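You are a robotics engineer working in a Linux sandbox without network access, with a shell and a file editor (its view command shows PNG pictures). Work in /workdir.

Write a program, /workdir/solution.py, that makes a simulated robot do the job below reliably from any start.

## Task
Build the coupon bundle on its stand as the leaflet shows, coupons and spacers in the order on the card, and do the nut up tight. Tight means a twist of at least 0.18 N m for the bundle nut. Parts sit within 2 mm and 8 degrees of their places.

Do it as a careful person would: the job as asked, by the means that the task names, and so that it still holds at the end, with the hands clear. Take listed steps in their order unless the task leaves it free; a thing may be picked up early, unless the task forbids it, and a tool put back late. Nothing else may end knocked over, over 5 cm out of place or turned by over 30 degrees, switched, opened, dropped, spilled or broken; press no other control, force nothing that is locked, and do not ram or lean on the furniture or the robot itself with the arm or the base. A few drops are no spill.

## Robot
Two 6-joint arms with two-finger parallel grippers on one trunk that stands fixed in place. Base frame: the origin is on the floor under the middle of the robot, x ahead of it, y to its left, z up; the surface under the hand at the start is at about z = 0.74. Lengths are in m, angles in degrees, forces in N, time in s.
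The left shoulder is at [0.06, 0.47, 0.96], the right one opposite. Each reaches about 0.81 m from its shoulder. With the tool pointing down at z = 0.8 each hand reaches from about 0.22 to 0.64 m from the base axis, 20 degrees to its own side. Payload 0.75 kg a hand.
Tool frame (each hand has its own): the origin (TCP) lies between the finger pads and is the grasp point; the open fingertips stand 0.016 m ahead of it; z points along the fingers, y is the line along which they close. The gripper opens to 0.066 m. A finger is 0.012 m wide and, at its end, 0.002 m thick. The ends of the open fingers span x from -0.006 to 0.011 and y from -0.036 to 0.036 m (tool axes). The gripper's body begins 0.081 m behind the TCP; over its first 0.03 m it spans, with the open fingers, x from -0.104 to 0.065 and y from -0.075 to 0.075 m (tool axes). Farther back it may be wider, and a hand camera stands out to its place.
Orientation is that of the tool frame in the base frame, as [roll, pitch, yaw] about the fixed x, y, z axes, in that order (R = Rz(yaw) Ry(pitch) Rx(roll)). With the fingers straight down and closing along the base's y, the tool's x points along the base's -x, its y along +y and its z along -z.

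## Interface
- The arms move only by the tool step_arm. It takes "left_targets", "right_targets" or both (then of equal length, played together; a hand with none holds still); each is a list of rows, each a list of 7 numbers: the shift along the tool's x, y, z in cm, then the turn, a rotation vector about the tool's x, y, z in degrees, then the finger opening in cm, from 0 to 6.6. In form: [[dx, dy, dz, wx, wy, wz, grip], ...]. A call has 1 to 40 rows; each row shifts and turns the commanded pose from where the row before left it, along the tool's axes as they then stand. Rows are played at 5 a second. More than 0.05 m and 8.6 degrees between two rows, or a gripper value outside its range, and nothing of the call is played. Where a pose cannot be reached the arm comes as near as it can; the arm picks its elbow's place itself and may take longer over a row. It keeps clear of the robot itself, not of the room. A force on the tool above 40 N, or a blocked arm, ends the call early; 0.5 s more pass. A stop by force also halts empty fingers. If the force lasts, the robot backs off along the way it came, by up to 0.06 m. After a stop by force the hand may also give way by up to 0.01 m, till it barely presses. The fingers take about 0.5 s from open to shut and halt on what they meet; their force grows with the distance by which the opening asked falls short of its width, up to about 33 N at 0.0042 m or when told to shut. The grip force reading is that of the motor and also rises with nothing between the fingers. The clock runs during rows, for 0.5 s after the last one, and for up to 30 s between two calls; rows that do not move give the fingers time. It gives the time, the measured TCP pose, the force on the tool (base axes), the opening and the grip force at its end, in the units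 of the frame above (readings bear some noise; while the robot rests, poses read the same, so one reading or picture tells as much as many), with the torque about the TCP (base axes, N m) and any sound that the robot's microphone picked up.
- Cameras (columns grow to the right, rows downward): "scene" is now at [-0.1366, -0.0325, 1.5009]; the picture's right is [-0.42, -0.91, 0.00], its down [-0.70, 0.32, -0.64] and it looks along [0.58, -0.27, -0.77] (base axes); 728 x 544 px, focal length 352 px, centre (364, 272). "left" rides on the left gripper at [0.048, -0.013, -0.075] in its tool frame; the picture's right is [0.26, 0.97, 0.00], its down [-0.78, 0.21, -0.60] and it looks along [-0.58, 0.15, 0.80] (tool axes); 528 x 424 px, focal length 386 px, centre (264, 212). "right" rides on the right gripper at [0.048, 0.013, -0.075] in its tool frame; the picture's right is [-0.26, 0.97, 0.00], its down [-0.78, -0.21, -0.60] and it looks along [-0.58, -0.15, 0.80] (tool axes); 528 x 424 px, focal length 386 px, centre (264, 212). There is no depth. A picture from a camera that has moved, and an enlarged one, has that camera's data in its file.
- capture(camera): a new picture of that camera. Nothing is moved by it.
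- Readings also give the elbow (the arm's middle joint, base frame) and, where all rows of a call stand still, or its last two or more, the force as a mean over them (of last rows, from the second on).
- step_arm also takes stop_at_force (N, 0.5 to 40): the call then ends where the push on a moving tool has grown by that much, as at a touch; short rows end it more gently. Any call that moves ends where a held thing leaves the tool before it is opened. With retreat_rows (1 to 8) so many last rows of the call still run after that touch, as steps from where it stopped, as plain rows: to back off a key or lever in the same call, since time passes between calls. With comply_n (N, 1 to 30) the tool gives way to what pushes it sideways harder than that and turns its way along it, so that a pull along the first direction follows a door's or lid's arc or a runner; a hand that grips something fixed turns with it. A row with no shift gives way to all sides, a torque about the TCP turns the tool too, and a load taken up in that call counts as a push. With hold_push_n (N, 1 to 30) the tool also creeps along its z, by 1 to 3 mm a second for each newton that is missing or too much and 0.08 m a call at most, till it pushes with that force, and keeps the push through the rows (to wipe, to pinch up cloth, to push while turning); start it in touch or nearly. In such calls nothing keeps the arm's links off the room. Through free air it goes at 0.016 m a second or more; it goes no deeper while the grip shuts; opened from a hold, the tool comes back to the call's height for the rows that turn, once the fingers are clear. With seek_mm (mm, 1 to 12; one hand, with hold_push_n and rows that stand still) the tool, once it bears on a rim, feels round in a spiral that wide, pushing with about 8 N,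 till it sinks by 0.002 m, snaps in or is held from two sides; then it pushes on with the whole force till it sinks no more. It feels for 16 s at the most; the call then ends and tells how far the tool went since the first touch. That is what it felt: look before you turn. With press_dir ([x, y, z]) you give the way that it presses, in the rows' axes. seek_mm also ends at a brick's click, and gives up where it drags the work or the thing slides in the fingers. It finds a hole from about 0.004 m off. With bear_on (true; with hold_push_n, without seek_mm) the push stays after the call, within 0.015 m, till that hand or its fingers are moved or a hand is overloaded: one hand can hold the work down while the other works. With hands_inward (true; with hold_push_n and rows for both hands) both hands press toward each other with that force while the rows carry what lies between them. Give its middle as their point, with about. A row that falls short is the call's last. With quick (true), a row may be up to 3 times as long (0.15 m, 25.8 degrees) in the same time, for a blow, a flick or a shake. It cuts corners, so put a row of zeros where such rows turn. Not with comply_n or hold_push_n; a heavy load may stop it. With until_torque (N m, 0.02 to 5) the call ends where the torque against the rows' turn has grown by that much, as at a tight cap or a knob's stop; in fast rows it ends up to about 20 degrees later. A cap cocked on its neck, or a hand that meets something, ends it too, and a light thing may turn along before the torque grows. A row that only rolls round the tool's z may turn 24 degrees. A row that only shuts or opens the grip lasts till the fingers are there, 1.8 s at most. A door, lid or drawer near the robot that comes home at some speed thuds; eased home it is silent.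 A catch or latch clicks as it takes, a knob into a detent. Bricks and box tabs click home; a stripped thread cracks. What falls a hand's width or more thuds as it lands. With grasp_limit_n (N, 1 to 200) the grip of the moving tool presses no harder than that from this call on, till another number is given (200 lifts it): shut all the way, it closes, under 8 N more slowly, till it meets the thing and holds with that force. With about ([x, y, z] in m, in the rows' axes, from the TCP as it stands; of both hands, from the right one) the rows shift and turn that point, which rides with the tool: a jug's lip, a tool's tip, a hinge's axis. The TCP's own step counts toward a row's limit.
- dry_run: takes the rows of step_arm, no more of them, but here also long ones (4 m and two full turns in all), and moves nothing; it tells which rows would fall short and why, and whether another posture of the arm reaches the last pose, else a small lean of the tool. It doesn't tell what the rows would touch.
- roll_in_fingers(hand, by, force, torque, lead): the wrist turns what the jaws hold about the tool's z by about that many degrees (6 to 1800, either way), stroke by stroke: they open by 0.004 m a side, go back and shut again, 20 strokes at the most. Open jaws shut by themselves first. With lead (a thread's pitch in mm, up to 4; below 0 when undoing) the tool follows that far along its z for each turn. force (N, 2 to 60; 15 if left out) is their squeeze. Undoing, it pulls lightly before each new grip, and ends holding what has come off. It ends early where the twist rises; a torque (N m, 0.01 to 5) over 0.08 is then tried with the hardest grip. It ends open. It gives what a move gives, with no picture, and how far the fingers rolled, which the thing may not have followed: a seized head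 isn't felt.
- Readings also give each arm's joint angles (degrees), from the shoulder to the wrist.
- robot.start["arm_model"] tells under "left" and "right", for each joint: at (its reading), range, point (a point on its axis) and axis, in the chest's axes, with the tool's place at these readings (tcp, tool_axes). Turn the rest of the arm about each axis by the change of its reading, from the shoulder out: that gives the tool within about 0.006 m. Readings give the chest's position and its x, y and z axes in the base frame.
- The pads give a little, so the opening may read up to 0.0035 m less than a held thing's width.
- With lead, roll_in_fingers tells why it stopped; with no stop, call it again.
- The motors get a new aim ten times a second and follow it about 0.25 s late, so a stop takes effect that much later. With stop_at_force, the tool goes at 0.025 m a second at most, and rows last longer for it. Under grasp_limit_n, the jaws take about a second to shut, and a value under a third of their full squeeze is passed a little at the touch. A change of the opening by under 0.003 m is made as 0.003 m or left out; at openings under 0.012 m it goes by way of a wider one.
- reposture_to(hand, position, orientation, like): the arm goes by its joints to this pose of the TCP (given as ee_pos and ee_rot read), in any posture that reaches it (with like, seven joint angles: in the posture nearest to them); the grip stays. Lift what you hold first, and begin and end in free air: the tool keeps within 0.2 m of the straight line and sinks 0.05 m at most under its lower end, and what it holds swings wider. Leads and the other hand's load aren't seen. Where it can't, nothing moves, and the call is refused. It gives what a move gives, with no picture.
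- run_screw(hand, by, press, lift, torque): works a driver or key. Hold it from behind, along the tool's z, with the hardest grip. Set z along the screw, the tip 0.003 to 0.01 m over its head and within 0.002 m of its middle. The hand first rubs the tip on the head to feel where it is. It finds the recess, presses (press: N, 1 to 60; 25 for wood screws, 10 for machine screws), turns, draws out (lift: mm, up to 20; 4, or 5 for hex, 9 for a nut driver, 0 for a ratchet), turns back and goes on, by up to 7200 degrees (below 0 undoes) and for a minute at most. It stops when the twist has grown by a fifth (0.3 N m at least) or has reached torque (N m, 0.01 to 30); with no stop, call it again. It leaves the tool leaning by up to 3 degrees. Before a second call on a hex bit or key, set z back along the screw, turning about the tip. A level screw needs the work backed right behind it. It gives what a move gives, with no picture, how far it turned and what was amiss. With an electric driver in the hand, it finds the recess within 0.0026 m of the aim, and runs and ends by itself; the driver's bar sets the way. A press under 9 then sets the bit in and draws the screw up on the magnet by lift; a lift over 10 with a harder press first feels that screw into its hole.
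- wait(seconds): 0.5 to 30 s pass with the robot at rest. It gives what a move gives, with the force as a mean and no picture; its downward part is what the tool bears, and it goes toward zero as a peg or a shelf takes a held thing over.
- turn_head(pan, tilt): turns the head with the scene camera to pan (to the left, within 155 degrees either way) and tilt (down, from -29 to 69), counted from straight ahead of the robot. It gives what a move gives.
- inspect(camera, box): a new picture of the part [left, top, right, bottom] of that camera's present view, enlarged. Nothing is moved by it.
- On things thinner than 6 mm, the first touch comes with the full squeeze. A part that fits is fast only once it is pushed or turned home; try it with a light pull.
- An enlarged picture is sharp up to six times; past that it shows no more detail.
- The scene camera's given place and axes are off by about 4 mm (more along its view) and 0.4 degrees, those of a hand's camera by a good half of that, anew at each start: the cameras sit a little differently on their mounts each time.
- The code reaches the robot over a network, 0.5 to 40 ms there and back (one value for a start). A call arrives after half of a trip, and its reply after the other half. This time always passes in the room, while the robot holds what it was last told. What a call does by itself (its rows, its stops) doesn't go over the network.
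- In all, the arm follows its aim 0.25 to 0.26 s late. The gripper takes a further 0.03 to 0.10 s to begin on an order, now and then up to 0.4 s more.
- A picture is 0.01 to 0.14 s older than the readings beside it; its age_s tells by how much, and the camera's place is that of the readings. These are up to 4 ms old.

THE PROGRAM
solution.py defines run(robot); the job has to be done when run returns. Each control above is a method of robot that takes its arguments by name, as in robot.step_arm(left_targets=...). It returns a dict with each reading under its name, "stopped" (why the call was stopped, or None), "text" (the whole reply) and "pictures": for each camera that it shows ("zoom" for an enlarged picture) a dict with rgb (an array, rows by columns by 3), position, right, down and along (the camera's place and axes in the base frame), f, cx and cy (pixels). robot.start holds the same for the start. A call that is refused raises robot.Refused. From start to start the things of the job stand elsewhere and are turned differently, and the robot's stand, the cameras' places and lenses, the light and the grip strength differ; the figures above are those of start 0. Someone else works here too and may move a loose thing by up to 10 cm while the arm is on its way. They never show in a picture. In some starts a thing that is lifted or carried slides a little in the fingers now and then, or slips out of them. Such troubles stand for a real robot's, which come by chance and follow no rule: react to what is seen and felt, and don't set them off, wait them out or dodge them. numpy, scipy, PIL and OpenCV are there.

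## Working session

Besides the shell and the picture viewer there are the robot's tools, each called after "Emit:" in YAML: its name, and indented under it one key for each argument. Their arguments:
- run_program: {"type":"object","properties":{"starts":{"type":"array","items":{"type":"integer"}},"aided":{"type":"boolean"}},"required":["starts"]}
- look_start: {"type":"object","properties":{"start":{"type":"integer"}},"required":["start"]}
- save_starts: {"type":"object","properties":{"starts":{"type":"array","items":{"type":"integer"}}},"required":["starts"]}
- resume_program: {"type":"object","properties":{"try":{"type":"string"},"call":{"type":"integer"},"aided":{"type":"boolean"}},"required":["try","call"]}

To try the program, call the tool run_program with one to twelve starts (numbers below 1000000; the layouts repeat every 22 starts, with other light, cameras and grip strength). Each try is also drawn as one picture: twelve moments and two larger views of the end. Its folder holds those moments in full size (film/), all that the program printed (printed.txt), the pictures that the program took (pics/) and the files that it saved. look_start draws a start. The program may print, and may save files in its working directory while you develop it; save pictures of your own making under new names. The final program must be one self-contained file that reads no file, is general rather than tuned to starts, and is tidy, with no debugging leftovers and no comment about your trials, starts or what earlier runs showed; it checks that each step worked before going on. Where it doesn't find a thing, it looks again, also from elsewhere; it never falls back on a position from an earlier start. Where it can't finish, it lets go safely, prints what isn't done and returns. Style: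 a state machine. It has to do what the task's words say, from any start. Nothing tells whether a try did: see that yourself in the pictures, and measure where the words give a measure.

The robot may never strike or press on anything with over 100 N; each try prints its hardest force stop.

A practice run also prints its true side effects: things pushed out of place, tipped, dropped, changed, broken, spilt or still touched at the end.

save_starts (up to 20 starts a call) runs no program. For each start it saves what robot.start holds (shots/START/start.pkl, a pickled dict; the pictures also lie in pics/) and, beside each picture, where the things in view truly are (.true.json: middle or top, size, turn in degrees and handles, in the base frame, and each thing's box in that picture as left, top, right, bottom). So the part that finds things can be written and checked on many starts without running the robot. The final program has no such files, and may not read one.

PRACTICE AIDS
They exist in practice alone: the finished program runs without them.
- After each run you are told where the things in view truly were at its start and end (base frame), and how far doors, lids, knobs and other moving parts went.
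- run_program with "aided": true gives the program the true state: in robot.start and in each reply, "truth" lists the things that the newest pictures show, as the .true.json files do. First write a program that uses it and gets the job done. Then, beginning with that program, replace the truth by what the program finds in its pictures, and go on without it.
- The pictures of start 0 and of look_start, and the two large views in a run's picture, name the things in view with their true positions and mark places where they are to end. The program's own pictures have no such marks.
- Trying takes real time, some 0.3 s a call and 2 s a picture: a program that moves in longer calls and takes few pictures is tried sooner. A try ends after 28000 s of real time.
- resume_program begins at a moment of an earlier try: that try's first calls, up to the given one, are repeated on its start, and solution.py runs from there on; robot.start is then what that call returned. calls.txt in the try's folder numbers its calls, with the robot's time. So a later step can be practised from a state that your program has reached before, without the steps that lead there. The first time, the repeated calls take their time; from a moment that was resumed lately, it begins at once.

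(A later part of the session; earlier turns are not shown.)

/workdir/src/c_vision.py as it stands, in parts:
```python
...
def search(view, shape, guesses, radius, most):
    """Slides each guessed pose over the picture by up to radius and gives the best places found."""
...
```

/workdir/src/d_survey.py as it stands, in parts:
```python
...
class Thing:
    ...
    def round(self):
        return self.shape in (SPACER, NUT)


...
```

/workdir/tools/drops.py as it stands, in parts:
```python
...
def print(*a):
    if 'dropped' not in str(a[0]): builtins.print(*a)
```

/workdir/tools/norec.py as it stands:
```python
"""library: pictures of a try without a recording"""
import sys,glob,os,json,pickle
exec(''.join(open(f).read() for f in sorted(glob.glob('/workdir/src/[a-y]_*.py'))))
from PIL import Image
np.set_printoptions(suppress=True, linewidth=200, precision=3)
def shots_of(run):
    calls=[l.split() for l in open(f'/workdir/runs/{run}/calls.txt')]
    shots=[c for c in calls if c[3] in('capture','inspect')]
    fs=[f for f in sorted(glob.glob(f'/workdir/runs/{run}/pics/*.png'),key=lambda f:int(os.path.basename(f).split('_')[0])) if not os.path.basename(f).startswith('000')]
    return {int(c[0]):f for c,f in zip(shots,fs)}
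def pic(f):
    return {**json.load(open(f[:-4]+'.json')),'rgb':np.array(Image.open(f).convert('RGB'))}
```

```bash
cd /workdir; sed -n 330,640p src/h_job.py; cat tools/t_swung.py tools/build.py
```

```text
        overview = Overview([View(self.link.picture('scene', window(whole, tile))) for tile in tiles], whole=True)
        expected = [] if layout.stand is None else [shift(*-self.bias, 0) @ set_down(layout.stand)]
        fit = overview.stand(layout.bundle, expected, fallen=bool(expected) and not self.ready)
        if fit.score < 0.38:
            raise Setback('the stand is not found')
        self.stand_shown, stand = fit.pose[:2, 3], shift(*self.bias, 0) @ fit.pose
        if self.ready and apart(stand, layout.stand) < 0.012 and abs(wrap(yaw_of(stand) - yaw_of(layout.stand))) < 5:
            self.bias = layout.stand[:2, 3] - self.stand_shown
        else:
            layout.stand, self.ready = stand, False
            self.places.append(stand)
        layout.trays = [(shape, shift(*self.bias, 0) @ frame) for shape, frame in overview.trays()]
        layout.back = overview.back() + self.bias
        self.take_in(overview)
        self.rename_surplus()
        return self.choose if self.ready and self.may_stay else self.fetch_stand

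    def fetch_stand(self):
        """Brings the stand to where both arms can work on it, or a stage nearer to there."""
        layout = self.layout
        if self.may_stay:
            return self.meet_stand
        self.part, self.grasp = None, self.planner.carrying()
        if not self.grasp:
            raise Setback('there is no way to bring the stand between the arms')
        arm = self.arm
        self.sight_stand(arm, 3)
        tool = self.grasp.tool(layout.stand)
        arm.travel(arm.within_reach(self.grasp.outlook(layout.stand)), layout.obstacles())
        arm.opening = self.grasp.opening
        arm.line(tool @ shift(0, 0, -0.02))
        arm.line(tool)
        arm.settle(tool, (1.5 * MM, 2 * MM))
        arm.set_fingers(0)
        if not 2 * MM < arm.width < 8 * MM:
            raise Setback('the stud was missed')
        self.held, layout.stand = inv(arm.pose) @ layout.stand, set_down(layout.stand)
        arm.lead.load = STAND_MASS + PART_MASS * len(layout.stack)
        arm.line(arm.raised(self.grasp.tool(layout.stand), CARRY_HEIGHT), 0.04)
        if self.held_height() < 0.025:
            arm.line(arm.raised(arm.pose, CARRY_HEIGHT - self.held_height()), 0.04)
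        if self.held_height() < 0.022:
            raise Setback('the stand cannot be lifted')
        self.carry_stand(self.grasp.goal)
        return self.fetch_stand

    def meet_stand(self):
        """Lets both arms see the stand at its work spot, the nearer one first."""
        for arm in sorted(self.arms, key=lambda arm: apart(arm.pose, self.layout.stand)):
            self.sight_stand(arm, int(np.clip(7 - len(arm.sightings), 2, 5)))
        self.ready = True
        return self.survey if self.stand_shown is None else self.choose

    # ------------------------------------------------ states: one part

    def choose(self):
        if self.nut_height is not None:
            return self.check_nut
        for part in self.candidates():
            grasp, sure = self.planner.taking(part)
            if grasp:
                self.part, self.grasp, self.attempts = part, grasp, 0
                part.doubtful |= not sure
                return self.examine
        blocked = any(not part.doubtful and apart(part.pose, self.layout.stand) < 0.13 for part in self.candidates())
        return self.make_room if blocked else self.look_around

    def look_around(self):
        """Searches the table with the hands' cameras, beginning round the stand."""
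        if not self.setbacks:
            raise Setback(f'no {self.wanted} is found')
        layout, known = self.layout, self.candidates()
        stops = [(arm, layout.stand[:3, 3], yaw) for arm in self.arms for yaw in (0, 90, -90)]
        stops += [(self.arms[y < 0], np.array([x, y, TABLE]), 0) for y in (0.12, 0.35, -0.12, -0.35, -0.58) for x in (0.36, 0.58)]
        for arm, target, yaw in stops:
            for _ in self.viewpoints(arm, target, 0.2, [(yaw, -10)]):
                self.spot_wanted(arm)
                if any(part not in known and not part.doubtful for part in self.candidates()):
                    return self.choose
        return self.choose if len(self.candidates()) > len(known) else self.make_room

    def make_room(self):
        """Pushes the stand aside, since it may hide the wanted part or be in the hand's way."""
        layout, grasp = self.layout, self.planner.pushing(self.candidates())
        if not grasp or self.pushes == 2:
            raise Setback(f'no {self.wanted} is found within reach')
        self.part, self.grasp, self.pushes, arm = None, grasp, self.pushes + 1, grasp.arm
        self.park(but=arm)
        arm.travel(grasp.outlook(layout.stand), layout.obstacles())
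        arm.opening = grasp.opening
        arm.line(grasp.tool(layout.stand), 0.04)
        layout.stand = grasp.goal
        arm.line(grasp.tool(grasp.goal), 0.03, free=False)
        arm.line(grasp.outlook(grasp.goal), 0.05, free=False)
        self.ready = False
        return self.survey

    def examine(self):
        """Looks at the chosen part from close by, and plans anew if it lies otherwise than thought."""
        part, arm = self.part, self.arm
        self.park(but=arm)
        arm.opening = WIDE
        arm.travel(self.grasp.outlook(part.pose), self.layout.obstacles())
        found = self.find_part()
        change = difference(found, part.pose)
        self.layout.slide(change[:2], found[:2, 3])
        otherwise = part.doubtful or abs(change[2]) > 3 * MM or norm(change[3:]) > np.radians(8)
        first, part.pose, part.examined = not part.examined, found, True
        return self.choose if first and otherwise else self.pick

    def pick(self):
        part, grasp, arm = self.part, self.grasp, self.arm
        tool = grasp.tool(part.pose)
        span = np.ptp(apply(inv(grasp.grip), part.shape.corners)[:, 1])
        arm.opening = grasp.opening
        arm.line(shift(0, 0, 0.016) @ tool)
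        arm.settle(shift(0, 0, 0.016) @ tool, (1.5 * MM, 4 * MM))
        arm.line(tool, 0.04)
        arm.settle(tool, (1.8 * MM, MM), tries=2)
        if not arm.settle(tool, (4 * MM, 4 * MM), tries=2):
            raise Setback(f'the hand does not get down to the {part.name}')
        arm.set_fingers(span - 8 * MM)
        if not -4.5 * MM < arm.width - span < 0.5 * MM:
            raise Setback(f'the {part.name} was missed, or gripped with something else')
        self.held = inv(grasp.grip)
        self.held[[0, 2], 3] = (inv(arm.pose) @ part.pose @ grasp.twin)[[0, 2], 3]
        self.layout.parts.remove(part)
        self.withdraw(arm)
        return self.align if grasp.goal is None else self.relay

    def relay(self):
        """Puts the part down where it can be taken the right way."""
        self.find_held()
        self.put_down(self.grasp.goal @ inv(self.held))
        return self.choose

    def align(self):
        """Measures the part in the fingers and the stud below it."""
        arm, layout, part = self.arm, self.layout, self.part
        self.withdraw(arm)
        arm.travel(stud_outlook(layout.stand, self.above(STAND.height)), layout.obstacles() + layout.trays, (part.shape, self.held))
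        self.find_held()
        for doubt in (8, 20):
            upper = [layout.stand[:3, 3] + (x, y, z) for x, y in circle(40 + doubt, 0, count=8)[:, :2] for z in (0.07, 0.12)]
            fit = self.find_stand(arm.look(np.array(upper), [(part.shape, arm.pose @ self.held)]), layout.bundle, doubt)
            if fit.score > 0.45:
                layout.stand = under_tip(fit.pose)
                return self.thread
        raise Setback('the stand is not where it was seen')

    def thread(self):
        """Brings the part's hole over the stud's tip and lowers it."""
        arm, hover = self.arm, self.above(STAND.height + 4 * MM)
        arm.line(shift(0, 0, 6 * MM) @ hover, 0.05)
        arm.line(hover, 0.03)
        if any(arm.settle(hover, tolerance, self.held[:3, 3]) for tolerance in ((0.8 * MM, 2 * MM), (1.2 * MM, 3 * MM))):
            arm.line(self.above(STAND.height - 7 * MM), 0.02, free=False)
        if self.held_height() < STAND.height - 3.5 * MM:
            return self.start_nut if self.part.shape is NUT else self.lower
        self.attempts += 1
        if self.attempts > 3:
            raise Setback(f'the {self.part.name} does not go on the stud')
        return self.align

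    def lower(self):
        """Takes the part down the stud as far as there is room for the hand, and lets go."""
        arm, layout = self.arm, self.layout
        opening = min(arm.width + 9 * MM, WIDE)
        lowest, hand = STAND.height - 8 * MM, gripper(round(opening / MM))
        while lowest > layout.stack_height + 3 * MM and clearance(hand, self.above(lowest - MM), layout.obstacles()) > 2 * MM:
            lowest -= MM
        if self.pass_sleeve(max(lowest, SLEEVE - 6 * MM)) and lowest < SLEEVE - 6 * MM:
            arm.line(self.above(lowest), 0.04, free=False)
        self.confirm_threaded()
        self.let_go(opening)
        self.attempts = 0
        return self.check

    def check(self):
        """Looks whether the part lies on top of the stack."""
        layout, part = self.layout, self.part
        height = self.find_on_stud(part.shape, [layout.stack_height])
        if height is not None and abs(height - layout.stack_height) < 3 * MM:
            layout.stack.append(part)
            self.part, self.pushes = None, 0
            self.setbacks.clear()
            return self.choose
        self.attempts += 1
        if self.attempts > 2:
            raise Setback(f'the {part.name} is not in its place on the stand')
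        return self.nudge

    def nudge(self):
        """Rubs a part that may hang on the sleeve's top edge off it, with a fingertip on each side of the stud."""
        arm, layout, shape = self.arm, self.layout, self.part.shape
        opening = (11 if self.part.round else 30) * MM
        tool = layout.stand @ self.grasp.grip
        tips = apply(tool, gripper(round(opening / MM)).corners)[:, 2].min() - layout.stand[2, 3]
        hover, low = (shift(0, 0, height - tips) @ tool for height in (STAND.height + 8 * MM, SLEEVE + shape.height - 3.5 * MM))
        arm.travel(hover, layout.obstacles())
        arm.set_fingers(opening)
        arm.settle(hover, (MM, 2 * MM))
        arm.line(low, 0.02, free=False)
        arm.trace([shift(point) @ low for point in np.tile(circle(1.5, 0, count=8), (2, 1))] + [low], 0.006, free=False)
        self.let_go(opening + 6 * MM)
        return self.check

    # ------------------------------------------------ states: the nut

    def start_nut(self):
        """Lowers the nut till it rests on the thread."""
        self.arm.line(self.above(THREAD_START - MM), 0.015, free=False)
        self.confirm_threaded()
        self.part = self.held = None
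        self.nut_height, self.attempts = THREAD_START, 0
        return self.run_down

    def run_down(self):
        """One stroke of the wrist. A light push keeps the stand from turning along."""
        arm = self.arm
        self.attempts += 1
        if self.attempts > 13:
            raise Setback('the nut does not come down')
        self.grip_nut(-STROKE / 2)
        arm.press(0.5)
        runs_free = arm.roll(STROKE, 60, until_torque=SNUG)
        self.free_twists += [arm.twist] * runs_free
        arm.press(0)
        self.nut_height = max(self.nut_height - PITCH * STROKE / 360, self.layout.stack_height)
        return self.run_down if runs_free else self.tighten

    def tighten(self):
        """Turns the nut on in small steps till the wrist feels enough twist, pushing harder if the stand turns along."""
        arm, free_twist = self.arm, np.median(self.free_twists)
        for push in (0.5, 0.7, 0.9):
            self.grip_nut(-60)
            arm.press(push)
            twists, lowest = [0.0], arm.pose[2, 3] - 2.5 * MM
            while not self.tight and len(twists) < 20 and arm.pose[2, 3] > lowest:
                arm.roll(4)
                twists.append(arm.twist - free_twist)
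                self.tight = min(twists[-2:]) > TIGHT and arm.pose[2, 3] > lowest
            arm.press(0)
            if self.tight:
                self.let_go(NUT_OPENING)
                return self.check_nut
            if max(twists) < SNUG:
                break
        return self.run_down

    def check_nut(self):
        """Looks how far down the stud the nut is, and goes back to it unless it is seated and tight."""
        layout, seat = self.layout, self.layout.stack_height
        height = self.nut_height = self.find_on_stud(NUT, np.arange(seat, THREAD_START + 2 * MM, 2 * MM))
        if height is None:
            self.part, self.tight = None, False
            raise Setback('the nut is not on the stud')
        if self.tight and height < seat + 2.5 * MM:
            return self.park
        self.tight, self.attempts = False, 0
        tool = self.nut_tool(self.arm.bearing(layout.stand))
        self.arm.travel(shift(0, 0, 0.03) @ tool, layout.obstacles())
        self.arm.line(tool, 0.04)
        return self.run_down

    # ------------------------------------------------ states: trouble

    def free_hands(self):
        """Puts back what a hand still holds and gets it clear. Tells whether a part was lost from it."""
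        gripped = self.held is not None
        if self.grasp and self.arm.lead.load < 0:
            self.arm.press(0)
        if gripped and self.arm.width > self.arm.opening + 2.5 * MM:
            if self.part:
                self.withdraw(self.arm)
                self.put_down(self.grasp.tool(self.part.pose))
            else:
                self.carry_stand(self.layout.stand)
            return False
        if self.grasp and self.arm.opening < WIDE:
            self.let_go(min(self.arm.width + 16 * MM, WIDE))
        for arm in self.arms:
            self.withdraw(arm)
        return gripped and self.part is not None

    def recover(self):
        if self.free_hands() and apart(self.arm.pose, self.layout.stand) < 0.05:
            self.attempts = 0
            return self.check_nut if self.part.shape is NUT else self.check
        self.part = None
        return self.survey if self.order else self.read_order

    def give_up(self):
        for step in (self.free_hands, self.free_hands, lambda: self.grasp and self.let_go(WIDE), self.park):
            with contextlib.suppress(*TROUBLES):
                step()
        missing = ', '.join(self.to_come[:-1]) if self.order else 'all parts'
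        print(f'Not done: {self.setbacks[-1]}. Still to be stacked: {missing or "nothing"}. The nut is not known to be tight.')


def run(robot):
    Job(robot).run()
exec(open('/workdir/tools/norec.py').read())
import time
def nominal(side):
    s=1 if side=='left' else -1
    return pose(Rotation.from_matrix(np.array([[0.26*s,0.97,0],[-0.78,0.21*s,-0.6],[-0.58,0.15*s,0.8]]).T).as_matrix(),(0.048,-0.013*s,-0.075))
S=shots_of('040_start304'); mount=shift(0,1.4*MM,0.2*MM)@nominal('right')
hand=Shape(gripper(13).solids[:2],2.0)
def fit(view,held,swings):
    middle=shift(apply(held,4*MM*UP)); return locate(view,SPACER,[middle@turn('y',a)@inv(middle)@held for a in swings],6*MM,(3,.4,3,1.5,6,1.5))
held=inv(grip_pose(14,MM))
f=fit(View(pic(S[414]),mount,[(hand,np.eye(4))]),held,(0,-10,10)); print(f.score,difference(f.pose,held)*np.repeat([1000,57.3],3)); held=f.pose
for name,p in (('before',S[414]),('after','/workdir/runs/041_start304/pics/473_zoom.png')):
    v=View(pic(p),mount,[(hand,np.eye(4))]); t=time.time()
    for sw in ((0,-10,10),range(-105,106,14)):
        f=fit(v,held,sw); print(name,round(f.score,2),f.count,difference(f.pose,held)*np.repeat([1000,57.3],3),round(time.time()-t,1))
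print('---')
first=sorted(glob.glob('/workdir/runs/043_start304/pics/*zoom.png'))[0]
def fit2(view,held,swings,ups,most=3,spread=(3,.4,3,1.5,6,1.5)):
    middle=shift(apply(held,4*MM*UP)); return locate(view,SPACER,[shift(0,0,-u*MM)@middle@turn('y',a)@inv(middle)@held for a in swings for u in ups],6*MM,spread,most)
for h in (held,shift(-2.3*MM,0,1.5*MM)@inv(grip_pose(14,MM)),shift(1*MM,0,2*MM)@held):
  for p in (first,'/workdir/runs/041_start304/pics/473_zoom.png'):
    v=View(pic(p),mount,[(hand,np.eye(4))]); out=[]
    for sw,ups,most in (((0,-10,10),(0,),3),(range(-105,106,14),(0,),3),((-100,-80,-60,-40,40,60,80,100),(0,10),3),((-100,-80,-60,-40,40,60,80,100),(0,6,12),5),((-90,-65,-40,40,65,90),(0,6,12),3)):
        t=time.time(); f=fit2(v,h,sw,ups,most); out.append(f'{f.score:.2f}/{np.degrees(norm(difference(f.pose,h)[3:])):.0f}/{time.time()-t:.1f}s')
    print(out)
import sys,glob
src=''.join(open(f).read() for f in sorted(glob.glob('/workdir/src/[a-y]_*.py')))
for extra in sys.argv[1:]: src+='\n\n'+open(f'/workdir/tools/{extra}.py').read()
compile(src,'solution.py','exec'); open('/workdir/solution.py','w').write(src); print(len(src.splitlines()),'lines')
```

```bash
cd /workdir; cat tools/record.py; ls runs/044_start320 | head -20; grep -n -i "swung\|fit_held" runs/044_start320/notes.txt | head -30
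```

```text
import pickle, traceback, time, sys, io, base64, zlib
np.set_printoptions(suppress=True, linewidth=200, precision=2)
SHAPES={k:v for k,v in list(globals().items()) if isinstance(v,Shape)}
NAMES={id(v):k for k,v in SHAPES.items()}
class Recorder:
    def __init__(s, robot): s.r=robot; s.start=robot.start; s.Refused=robot.Refused; s.log=[]; s.t=robot.start.get('time',0); s.pics=0
    def __getattr__(s, name):
        def call(**kw):
            try: r=getattr(s.r,name)(**kw)
            except s.r.Refused as e:
                s.log.append((name,kw,str(e))); raise
            s.t=r.get('time',s.t); s.pics+=len(r.get('pictures',{}))
            s.log.append((name,kw,{**r,'pictures':{c:{k:v for k,v in p.items() if k!='rgb'} for c,p in r.get('pictures',{}).items()}})); return r
        return call
def _solid(c,b): return Solid(c,bore=b/MM)
class Dump(pickle.Pickler):
    def reducer_override(s,o):
        if isinstance(o,Shape): return Shape,(o.solids,o.spacing/MM,o.rims,o.holes)
        if isinstance(o,Solid): return _solid,(o.corners,o.bore)
        return NotImplemented
    def persistent_id(s,o):
        if o is _solid: return 'class _solid'
        if id(o) in NAMES: return NAMES[id(o)]
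        if isinstance(o,Recorder): return 'robot'
        if isinstance(o,type) and globals().get(o.__name__) is o and o.__name__ in OURS: return 'class '+o.__name__
        if isinstance(o,np.ndarray) and o.ndim==3 and o.shape[0]>200: return 'image'
class Load(pickle.Unpickler):
    def persistent_load(s,k): return REC[0] if k=='robot' else globals()[k[6:]] if k.startswith('class ') else SHAPES.get(k)
OURS=('Arm','Link','Lead','Chain','View','Layout','Planner','Thing','Grasp','Setback','Shape','Solid')
REC=[None]; NOTES=[]; CHECK=[]; FITS=[]; RESUME=None
def note(*w): NOTES.append(f'{REC[0].t:6.1f} #{len(REC[0].log)} '+' '.join(str(x) for x in w))
mmdeg=lambda d:(np.asarray(d)*np.repeat([1000,57.3],3)).round(1)
_locate=locate
def locate(view,shape,guesses,*a,**k):
    f=_locate(view,shape,guesses,*a,**k); fr=sys._getframe(1); by=fr.f_code.co_name+'<'+fr.f_back.f_code.co_name
    g=min(guesses,key=lambda g:norm(mmdeg(difference(f.pose,g))))
    if 'self' in fr.f_locals and not isinstance(fr.f_locals['self'],Overview):
        note('   fit',by,NAMES.get(id(shape),'bundle'),round(f.score,2),f.count,mmdeg(difference(f.pose,g)))
        FITS.append(dict(t=REC[0].t,call=len(REC[0].log),by=by,shape=shape,guesses=guesses[:1] if len(guesses)>4 else guesses,args=a,pose=f.pose,score=f.score,camera=view.camera,blockers=list(view.blockers)))
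    return f
_settle=Arm.settle
def settle(s,goal,tol,point=(0,0,0),tries=5):
    n=len(REC[0].log); ok=_settle(s,goal,tol,point,tries); note('   settle',s.side,ok,len(REC[0].log)-n,((apply(s.pose,point)-apply(goal,point))*1000).round(1)); return ok
Arm.settle=settle
_fingers=Arm.set_fingers
def set_fingers(s,o):
    _fingers(s,o)
    if abs(s.width-s.opening)>.002: note('   fingers',s.side,round(o*1000,1),round(s.width*1000,1))
Arm.set_fingers=set_fingers
_hh=Job.held_height
def held_height(s):
    h=_hh(s); note('   height',mmdeg(difference(s.arm.pose@s.held,s.layout.stand))); return h
Job.held_height=held_height
_roll=Arm.roll
def roll(s,d,*a,**k):
    ok=_roll(s,d,*a,**k)
    if s.opening==0: note('   roll',round(d),ok,'j6',s.wrist_angle,'F',s.reading('contact_force'),'Mz',s.reading('moment')[2],'w',s.width)
    return ok
Arm.roll=roll
def watch(name):
    f=getattr(Job,name)
    def state(s):
        try:
            b=io.BytesIO(); Dump(b).dump({k:v for k,v in s.__dict__.items() if k!='prepare'}); CHECK.append((len(REC[0].log),name,b.getvalue()))
        except Exception as e: note('nodump',repr(e))
        extra=''
        if name in('examine',): g=s.grasp; extra=f'{s.part.name} {g.arm.side} {s.part.pose[:3,3].round(3).tolist()} lean {-np.degrees(np.arcsin(g.grip[2,0])):.0f} cost {g.cost:.1f} '+('relay' if g.goal is not None else '')
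        note(name,extra)
        try: r=f(s)
        except Setback as e: note('SETBACK',e); print(f'{REC[0].t:.0f} {name}: {str(e)[:110]}'); raise
        except Exception: note('ERROR',traceback.format_exc()); print(traceback.format_exc()[-500:]); raise
        if name=='survey': note('   ',len(s.layout.parts),'parts',[p.name for p in s.layout.parts if p.doubtful],'stand',s.layout.stand[:2,3].round(3).tolist(),round(yaw_of(s.layout.stand)),'bias',s.bias*1000)
        if name in('fetch_stand','meet_stand'): note('   stand',s.layout.stand[:2,3].round(3).tolist(),round(yaw_of(s.layout.stand)),*[np.degrees(a.offsets).round(1) for a in s.arms])
        return r
    setattr(Job,name,state)
_names=list(Job.__dict__)
for _n in _names[_names.index('prepare'):]:
    if callable(Job.__dict__[_n]) and _n not in('free_hands',) and Job.__dict__[_n].__code__.co_argcount==1: watch(_n)
def run(robot):
    REC[0]=rec=Recorder(robot); t0=time.process_time(); t1=time.time(); job=None
    try:
        if RESUME:
            job=Job.__new__(Job); job.__dict__.update(Load(io.BytesIO(zlib.decompress(base64.b64decode(RESUME[1])))).load()); job.prepare=getattr(job,RESUME[0])
            for k,v in EXTRA.items(): job.__dict__.setdefault(k,v)
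            job.planner.setbacks=job.setbacks
        else: job=Job(rec)
        job.run()
    except Exception: print(traceback.format_exc()[-900:])
    print('stack',job and len(job.layout.stack),'cpu',round(time.process_time()-t0),'wall',round(time.time()-t1))
    open('notes.txt','w').write('\n'.join(NOTES)+'\n')
    pickle.dump((rec.start,rec.log),open('rec.pkl','wb')); pickle.dump(CHECK,open('check.pkl','wb'))
    with open('fits.pkl','wb') as f: Dump(f).dump(FITS)
EXTRA=dict(pushes=0,nut_height=None,tight=False,free_twists=[0.05])
calls.txt
check.pkl
film
film.png
fits.pkl
notes.txt
pics
printed.txt
rec.pkl
solution.py
40: 158.8 #79    fit fit_held<find_held END_PLATE 0.74 280 [ 0.3  0.  -0.8 -0.2  0.4  0.1]
47: 172.5 #89    fit fit_held<confirm_threaded END_PLATE 0.84 197 [ 0.  -0.  -0.  -0.1  0.  -0. ]
48: 172.5 #89    fit fit_held<confirm_threaded END_PLATE 0.46 178 [ 0.6 -0.2  2.3 -0.7  4.5 -0.2]
61: 201.1 #103    fit fit_held<find_held SPACER 0.63 209 [-0.8 -0.1  0.5  0.4 -1.  -0.5]
67: 209.7 #110    fit fit_held<find_held SPACER 0.61 209 [ 0.2  0.1 -0.1 -0.6  1.5 -0.2]
74: 222.1 #119    fit fit_held<confirm_threaded SPACER 0.59 109 [-0.  -0.   0.2 -0.1  0.6 -0.3]
75: 222.1 #119    fit fit_held<confirm_threaded SPACER 0.24 104 [-1.5 -1.2 -0.3 -0.1 -1.8  0.4]
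88: 251.9 #134    fit fit_held<find_held COUPON 0.76 265 [ 0.2 -0.1 -1.2  0.4  0.4  0.2]
95: 267.6 #146    fit fit_held<confirm_threaded COUPON 0.7 208 [ 0.8  0.2 -1.5 -0.2  1.5 -0.1]
96: 267.6 #146    fit fit_held<confirm_threaded COUPON 0.48 131 [-1.3  0.2  1.5 -0.7  8.7 -0.7]
109: 296.3 #161    fit fit_held<find_held SPACER 0.62 254 [ 0.  -0.1 -0.1  0.2 -0.6 -0.1]
116: 306.5 #168    fit fit_held<confirm_threaded SPACER 0.66 147 [ 0.2  0.1 -0.8  0.4 -0.9 -0.6]
117: 306.5 #168    fit fit_held<confirm_threaded SPACER 0.62 16 [-4.9 -1.1 -0.2  0.1  0.5 -0.1]
130: 334.2 #181    fit fit_held<find_held COUPON 0.77 268 [ 0.5 -0.2 -0.9 -0.3  1.  -0.4]
139: 350.3 #192    fit fit_held<confirm_threaded COUPON 0.8 199 [ 0.2 -0.  -0.4 -0.   0.7  0. ]
140: 350.3 #192    fit fit_held<confirm_threaded COUPON 0.53 130 [-0.8  0.  -0.4  0.3  6.3  0.4]
153: 382.0 #205    fit fit_held<find_held SPACER 0.63 200 [-0.6 -0.  -0.3  0.1 -0.1 -0.2]
160: 393.4 #213    fit fit_held<confirm_threaded SPACER 0.68 140 [ 0.1  0.1 -0.7 -0.  -1.8 -0.1]
161: 393.4 #213    fit fit_held<confirm_threaded SPACER 0.33 179 [-0.7  0.2 -2.  -0.2 -0.7  0.8]
174: 423.5 #227    fit fit_held<find_held COUPON 0.8 268 [-0.4 -0.1 -0.1  0.3  0.   0.2]
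181: 435.1 #234    fit fit_held<confirm_threaded COUPON 0.74 211 [ 0.8 -0.2 -1.7 -0.4  2.2 -0.2]
182: 435.1 #234    fit fit_held<confirm_threaded COUPON 0.49 142 [-0.4 -0.2 -2.  -0.2 -1.3 -0.3]
195: 466.3 #249    fit fit_held<find_held SPACER 0.65 210 [-0.5 -0.   0.2  0.1 -0.3 -0.7]
202: 477.1 #256    fit fit_held<confirm_threaded SPACER 0.67 131 [ 0.2  0.1 -0.7  0.2 -0.3 -0.1]
203: 477.1 #256    fit fit_held<confirm_threaded SPACER 0.25 105 [-0.2 -0.8  2.1  0.1 -0.2  0.9]
216: 510.8 #274    fit fit_held<find_held COUPON 0.74 259 [-0.7 -0.3 -1.7 -0.9  1.   0. ]
222: 522.4 #283    fit fit_held<find_held COUPON 0.8 260 [-0.3  0.1  0.6  0.1 -0.4  0. ]
229: 537.5 #294    fit fit_held<confirm_threaded COUPON 0.8 191 [-0.5  0.2  0.9  0.3 -0.6  0.2]
230: 537.5 #294    fit fit_held<confirm_threaded COUPON 0.53 133 [-1.4 -0.  -1.8 -0.2  1.9  0.8]
244: 569.0 #309    fit fit_held<find_held SPACER 0.64 217 [-1.  -0.2  0.7  0.5 -1.  -0.1]
```

```bash
cd /workdir; cat src/f_arm.py
```

```text
class Setback(Exception):
    """A step did not work out."""


class Link:
    """The robot's controls, with the latest readings kept."""

    def __init__(self, robot):
        self.robot, self.readings = robot, robot.start

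    def call(self, control, **arguments):
        try:
            reply = getattr(self.robot, control)(**arguments)
        except self.robot.Refused as refusal:
            raise Setback(f'{control} was refused: {refusal}') from refusal
        if 'left_ee_pos' in reply:
            self.readings = reply
        return reply

    def picture(self, camera, part=None):
        if part is None:
            return self.call('capture', camera=camera)['pictures'][camera]
        return self.call('inspect', camera=camera, box=part)['pictures']['zoom']


class Lead:
    """How far each soft joint has to be aimed past its goal: a sag and a friction, learnt while moving, and a load in kg."""

    def __init__(self):
        self.terms = np.radians([[0, 0.25], [-2.15, 1.45], [-2.15, 1.5], [0, 0.15], [0, 0.12], [0, 0.33]])
        self.covariance = np.array([np.diag(np.radians([s, s]) ** 2) for s in (0.1, 0.3, 0.4, 0.05, 0.05, 0.1)])
        self.sense = np.zeros(6)
        self.weights = np.zeros((6, 2))
        self.load = 0.0

    def advance(self, step, levers):
        self.sense = np.clip(self.sense + step / np.radians(0.04), -1, 1)
        self.weights = levers[:, None] * np.c_[np.ones(6), self.sense]
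        return (self.terms * self.weights).sum(1) + self.load * levers * np.radians([0, -4.2, -2.4, 0, 0, 0])

    def learn(self, shortfall, travelled):
        drift = np.radians(0.03 + 0.15 * min(travelled, 1)) * np.array([0.5, 2.5, 3, 0.5, 0.5, 0.5])
        for joint in np.nonzero(np.abs(self.sense) == 1)[0]:
            weights, covariance = self.weights[joint], self.covariance[joint] + np.diag([1, 0.3]) * drift[joint] ** 2
            noise = np.radians([0.08, 0.08, 0.15, 0.2, 0.2, 0.2][joint])
            gain = covariance @ weights / (weights @ covariance @ weights + noise ** 2)
            self.terms[joint] += gain * np.clip(shortfall[joint], -0.012, 0.012)
            self.covariance[joint] = covariance - np.outer(gain, weights @ covariance)
        self.terms[:, 1] = self.terms[:, 1].clip(0, None)


class Arm:
    """One arm with its gripper and camera. Poses are true ones, corrected for the joints' offsets."""

    def __init__(self, link, side):
        start = link.readings
        self.link, self.side = link, side
        self.chain = Chain(start['arm_model'][side], np.array(start['chest position']))
        self.offsets, self.lead = np.zeros(6), Lead()
        self.mount = inv(self.read_pose) @ camera_pose(start['pictures'][side])
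        self.lens = View(start['pictures'][side], self.mount)
        self.command, self.in_step = self.read_pose, False
        self.opening = WIDE
        self.sightings = []
        self.rest = shift(0.24, np.sign(self.chain.shoulder[1]) * 0.55, 1.05) @ DOWN

    def reading(self, name):
        return self.link.readings[f'{self.side}_{name}']

    @property
    def read_pose(self):
        return pose(Rotation.from_euler('xyz', self.reading('ee_rot'), degrees=True).as_matrix(), self.reading('ee_pos'))

    @property
    def joints(self):
        return self.chain.solve(self.read_pose, np.radians(self.reading('joint angles'))[MOVING_JOINTS]) + self.offsets

    @property
    def pose(self):
        return self.chain.forward(self.joints)[0]

    @property
    def width(self):
        return self.reading('gripper_width')

    def distance(self, frame):
        return norm(frame[:2, 3] - self.chain.shoulder[:2])

    def bearing(self, frame):
        return np.degrees(np.arctan2(*(frame[:2, 3] - self.chain.shoulder[:2])[::-1]))

    # ------------------------------------------------ moving

    def levers(self, joints):
        """The load on each joint: the hand's level distance for shoulder and elbow, else one."""
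        frame, slopes = self.chain.forward(joints)
        heights = (slopes[:3].T + np.cross(slopes[3:].T, frame[:3, :3] @ (0.6 * self.chain.wrist)))[:, 2]
        return np.r_[1, np.abs(heights[1:3]), 1, 1, 1]

    def rows_to(self, aim):
        step = difference(aim, self.command)
        count = int(max(norm(step[:3]) / 0.048, norm(step[3:]) / np.radians(8.4))) + 1
        rows = []
        for _ in range(count):
            shifted, turned = (step / count).reshape(2, 3) @ self.command[:3, :3]
            rows.append([*(100 * shifted), *np.degrees(turned), 100 * self.opening])
            self.command = moved(self.command, step / count)
        return rows

    def play(self, rows, **limits):
        """Plays rows. Tells whether they ran to their end, or else met a torque given as a limit."""
        for first in range(0, len(rows), 40):
            reply = self.link.call('step_arm', **{f'{self.side}_targets': np.array(rows[first:first + 40]).tolist()}, **limits)
            if 'torque grew' in (reply['stopped'] or ''):
                self.lead.load = 0.0
                self.lose_step()
                return False
            if reply['stopped'] or 'out of reach' in reply['text']:
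                self.lose_step()
                raise Setback(f'the {self.side} arm stopped: {reply["stopped"] or "it fell short of a pose"}')
        return True

    def still(self, count):
        return [[0, 0, 0, 0, 0, 0, 100 * self.opening]] * count

    def lose_step(self):
        """Notes that the commanded pose is now known only roughly."""
        joints = self.joints
        self.command = self.chain.forward(joints - self.offsets + self.lead.advance(0, self.levers(joints)))[0]
        self.in_step = False

    def regain_step(self):
        """Sets the commanded pose anew. The hand has to be in free air."""
        if not self.in_step:
            angles = Rotation.from_matrix(self.command[:3, :3]).as_euler('xyz', degrees=True)
            self.link.call('reposture_to', hand=self.side, position=self.command[:3, 3].tolist(), orientation=angles.tolist(),
                           like=list(self.reading('joint angles')))
            self.in_step = True

    def follow(self, frames, free=True):
        """Goes through these poses, one a row. Only moves in free air teach about the joints."""
        start = joints = self.joints
        rows = []
        for frame in frames:
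            before, joints = joints, self.chain.solve(frame, joints)
            lead = self.lead.advance(joints - before, self.levers(joints))
            rows += self.rows_to(self.chain.forward(joints - self.offsets + lead)[0])
        self.play(rows + self.still(1))
        if free and not self.lead.load:
            self.lead.learn(joints - self.joints, np.abs(joints - start).max())

    def trace(self, corners, speed, free=True):
        """Goes through some poses from the present one, with a soft start and end."""
        corners = [self.pose] + list(corners)
        steps = [difference(after, before) for before, after in zip(corners, corners[1:])]
        ends = np.cumsum([0] + [max(norm(step[:3]) / speed, norm(step[3:]) / np.radians(36), 1e-6) for step in steps])
        ramp = min(3, int(ends[-1] * 5) + 1)
        paces = np.convolve(np.ones(int(ends[-1] * 5) + 1), np.ones(ramp))
        at = np.interp(np.cumsum(paces) / paces.sum() * ends[-1], ends, np.arange(len(ends)))
        legs = np.minimum(at.astype(int), len(steps) - 1)
        self.follow([moved(corners[leg], steps[leg] * (share - leg)) for leg, share in zip(legs, at)], free)

    def line(self, goal, speed=0.08, free=True):
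        self.trace([goal], speed, free)

    def settle(self, goal, tolerance, point=(0, 0, 0), tries=5):
        """Corrects the hand till a point that rides with it is within a (level, upright) tolerance."""
        for attempt in itertools.count():
            error = apply(goal, point) - apply(self.pose, point)
            done = norm(error[:2]) < tolerance[0] and abs(error[2]) < tolerance[1]
            if done or attempt == tries:
                return done
            self.line(goal)

    def travel(self, goal, obstacles, load=None, speed=0.2):
        """Goes to a pose over whatever is in the way. A held (shape, pose in the tool) is carried low and slowly."""
        self.regain_step()
        start, first, (last, spare) = self.pose, self.joints, self.chain.posture(goal)
        if spare < 0:
            raise Setback(f'a pose is out of the {self.side} arm\'s reach')
        bodies = [(gripper(round(self.width / MM)), np.eye(4))] + ([load] if load else [])
        stride, rise = (0.015, 0.015) if load else (0.03, 0.01)
        frames = []
        for share in np.linspace(0, 1, int(max(apart(goal, start) / stride, np.abs(last - first).max() / 0.2)) + 2):
            frame = pose(self.chain.forward(first + share * (last - first))[0][:3, :3], start[:3, 3] + share * (goal - start)[:3, 3])
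            if load and share < 1:
                frame[2, 3] += TABLE + 0.025 - min(apply(frame @ held, shape.corners)[:, 2].min() for shape, held in bodies)
            while frame[2, 3] < 1.05 and min(clearance(shape, frame @ held, obstacles) for shape, held in bodies) < 0.02:
                frame = shift(0, 0, 0.005) @ frame
            frames.append(frame)
        heights, order = np.array([frame[2, 3] for frame in frames]), np.arange(len(frames))
        heights[0] = max(heights[0], start[2, 3])
        heights = (heights - rise * np.abs(order - order[:, None])).max(1)
        frames = [self.within_reach(shift(0, 0, z - frame[2, 3]) @ frame) for frame, z in zip(frames, heights)]
        self.trace(frames + [goal], speed / 2 if load else speed)

    def arc(self, start, goal):
        """Poses between two of the same lean, along which the joints turn evenly."""
        first, last = self.chain.inverse(start), self.chain.inverse(goal)
        frames = []
        for share in np.linspace(0, 1, int(np.abs(last - first).max() / 0.15) + 2):
            frame = self.chain.forward(first + share * (last - first))[0]
            rotation = turn('z', yaw_of(frame @ inv(start))) @ pose(start[:3, :3])
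            wrist = apply(frame, self.chain.wrist)
            wrist[2] = apply(start + share * (goal - start), self.chain.wrist)[2]
            frames.append(shift(wrist) @ rotation @ shift(-self.chain.wrist))
        return frames

    def raised(self, frame, height):
        """A pose lifted by the elbow alone, which spares the shoulder."""
        joints = self.chain.inverse(frame)
        wrist = lambda bend: apply(self.chain.forward(joints - bend * np.eye(6)[2])[0], self.chain.wrist)
        return shift(wrist(0.1 * height / (wrist(0.1) - wrist(0))[2]) - wrist(0)) @ frame

    def within_reach(self, frame, reach=0.59):
        outward = apply(frame, self.chain.wrist) - self.chain.shoulder
        return shift(-outward * max(1 - reach / norm(outward), 0)) @ frame

    def press(self, kilograms):
        """Bears straight down on what the fingers hold, or stops doing so."""
        self.lead.load = -kilograms
        self.follow([shift(0, 0, -0.5 * MM * np.sign(kilograms)) @ self.pose] * 2, free=False)

    @property
    def wrist_angle(self):
        """The last joint's angle, counted round the tool's own axis."""
        return self.chain.handedness * self.reading('joint angles')[-1]

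    @property
    def twist(self):
        """The torque with which the downward hand turns something clockwise, with the wrist's own friction."""
        return self.reading('moment')[2]

    def roll(self, degrees, speed=110, **limits):
        """Turns the tool about its own axis, and tells whether it got there."""
        count = int(5 * abs(degrees) / speed) + 1
        self.command, self.lead.sense[5] = self.command @ turn('z', degrees), np.sign(degrees) * self.chain.handedness
        return self.play([[0, 0, 0, 0, 0, degrees / count, 100 * self.opening]] * count, **limits)

    def set_fingers(self, opening):
        self.opening = float(np.clip(opening, 0, WIDE))
        self.play(self.still(2))

    # ------------------------------------------------ looking

    def look(self, points=None, blockers=()):
        """A view from the hand's camera, enlarged to the given points if any."""
        tool = self.pose
        part = None if points is None else window(self.lens, apply(inv(tool), points))
        hand = Shape(gripper(round(self.width / MM)).solids[:2], 2.0)
        return View(self.link.picture(self.side, part), tool @ self.mount, [(hand, tool), *blockers])

    def calibrate_camera(self):
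        """Finds the camera's true place on the gripper from the fingertips that it sees."""
        view, shape = View(self.link.picture(self.side), self.mount), fingertips(self.width)
        guesses = [shift(-view.eye / norm(view.eye) * depth * MM) for depth in range(-9, 12, 3)]
        fit = locate(view, shape, guesses, 0.008, (6, 6, 8, 0.3, 0.3, 0.3), 5)
        if fit.score > 0.62:
            self.mount = inv(fit.pose) @ self.mount
            self.lens.camera, self.lens.eye = self.mount, self.mount[:3, 3]
        return fit.score > 0.62


def calibrate_joints(arms, places):
    """Finds the joints' offsets with which all sightings show the stand still at each of its places, and upright unless it is askew."""
    freedoms = np.array([np.ones(6) if is_askew(place) else [1, 1, 0, 0, 0, 1] for place in places])

    def poses(values):
        return [moved(place, step) for place, step in zip(places, freedoms * values[12:].reshape(-1, 6))]

    def misfits(values):
        stands, middle = poses(values), shift(0, 0, 0.06)
        errors = [difference(arm.chain.forward(joints + offsets)[0] @ seen @ middle, stands[place] @ middle)
                  for arm, offsets in zip(arms, values[:12].reshape(2, 6)) for joints, seen, place in arm.sightings]
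        doubts = np.r_[np.tile(np.radians([0.6, 0.5, 1.0, 2.0, 3.0, 3.0]), 2), np.tile(np.repeat([0.015, 0.1], 3), len(places))]
        return np.r_[np.ravel(errors / np.repeat([0.7 * MM, np.radians(0.35)], 3)), values / doubts]

    values = np.r_[arms[0].offsets, arms[1].offsets, np.zeros(6 * len(places))]
    for loss in ('soft_l1', 'cauchy'):
        values = least_squares(misfits, values, loss=loss, f_scale=2.5, x_scale=0.01).x
    arms[0].offsets, arms[1].offsets = values[:12].reshape(2, 6)
    return poses(values)[-1]
```

```bash
cd /workdir; python3 - <<'E'
import glob,re,numpy as np
rows=[]
for f in sorted(glob.glob('runs/044_*/notes.txt')):
    L=[l for l in open(f) if 'fit_held<confirm_threaded' in l]
    for a,b in zip(L[::2],L[1::2]):
        pa=re.search(r'threaded (\w+) ([\d.]+) (\d+)',a); pb=re.search(r'threaded (\w+) ([\d.]+) (\d+)',b)
        rows.append((f[5:17],pa[1],float(pa[2]),int(pa[3]),float(pb[2]),int(pb[3])))
print(len(rows))
r=sorted(rows,key=lambda r:-(r[4]-r[2]))
for x in r[:14]: print(x, round(x[4]*x[5]/(x[2]*x[3]),2))
r=sorted(rows,key=lambda r:-(r[4]*r[5]/(r[2]*r[3])))
print('by support')
for x in r[:6]: print(x, round(x[4]*x[5]/(x[2]*x[3]),2))
E
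grep -n "confirm_threaded" runs/043_start304/notes.txt | head; python3 tools/t_swung.py 2>&1 | head -8
```

```text
193
('044_start320', 'SPACER', 0.61, 138, 0.78, 22) 0.2
('044_start320', 'SPACER', 0.69, 142, 0.7, 12) 0.09
('044_start320', 'NUT', 0.53, 199, 0.52, 135) 0.67
('044_start320', 'SPACER', 0.66, 147, 0.62, 16) 0.1
('044_start314', 'SPACER', 0.7, 133, 0.63, 31) 0.21
('044_start316', 'SPACER', 0.56, 128, 0.49, 27) 0.18
('044_start316', 'NUT', 0.49, 205, 0.41, 140) 0.57
('044_start315', 'SPACER', 0.55, 116, 0.47, 26) 0.19
('044_start326', 'COUPON', 0.74, 207, 0.65, 174) 0.74
('044_start332', 'COUPON', 0.87, 129, 0.77, 124) 0.85
('044_start316', 'SPACER', 0.68, 143, 0.58, 30) 0.18
('044_start314', 'SPACER', 0.66, 155, 0.55, 47) 0.25
('044_start326', 'COUPON', 0.64, 219, 0.51, 154) 0.56
('044_start332', 'COUPON', 0.68, 177, 0.54, 175) 0.79
by support
('044_start332', 'COUPON', 0.84, 112, 0.35, 242) 0.9
('044_start332', 'COUPON', 0.87, 129, 0.77, 124) 0.85
('044_start332', 'COUPON', 0.68, 177, 0.54, 175) 0.79
('044_start313', 'SPACER', 0.6, 146, 0.33, 200) 0.75
('044_start326', 'COUPON', 0.74, 207, 0.65, 174) 0.74
('044_start316', 'SPACER', 0.64, 125, 0.3, 193) 0.72
0.792334073704415 [-2.273 -0.016  1.528 -0.171 -1.727 -0.567]
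before 0.8 181 [ 0.    -0.007  0.005 -0.092  0.013 -0.612] 0.4
before 0.8 181 [ 0.003 -0.006  0.001 -0.096  0.015 -0.623] 0.7
after 0.41 162 [ 2.136 -0.895 -1.42   1.766  7.207 -0.404] 0.4
after 0.83 193 [  4.391  -0.08  -16.105  -0.22   92.327  -0.165] 0.7
---
['0.29/9/0.4s', '0.46/85/0.3s', '0.77/92/0.3s', '0.77/92/0.5s', '0.77/88/0.3s']
['0.41/7/0.4s', '0.83/92/0.3s', '0.85/92/0.3s', '0.85/92/0.4s', '0.85/92/0.4s']
```

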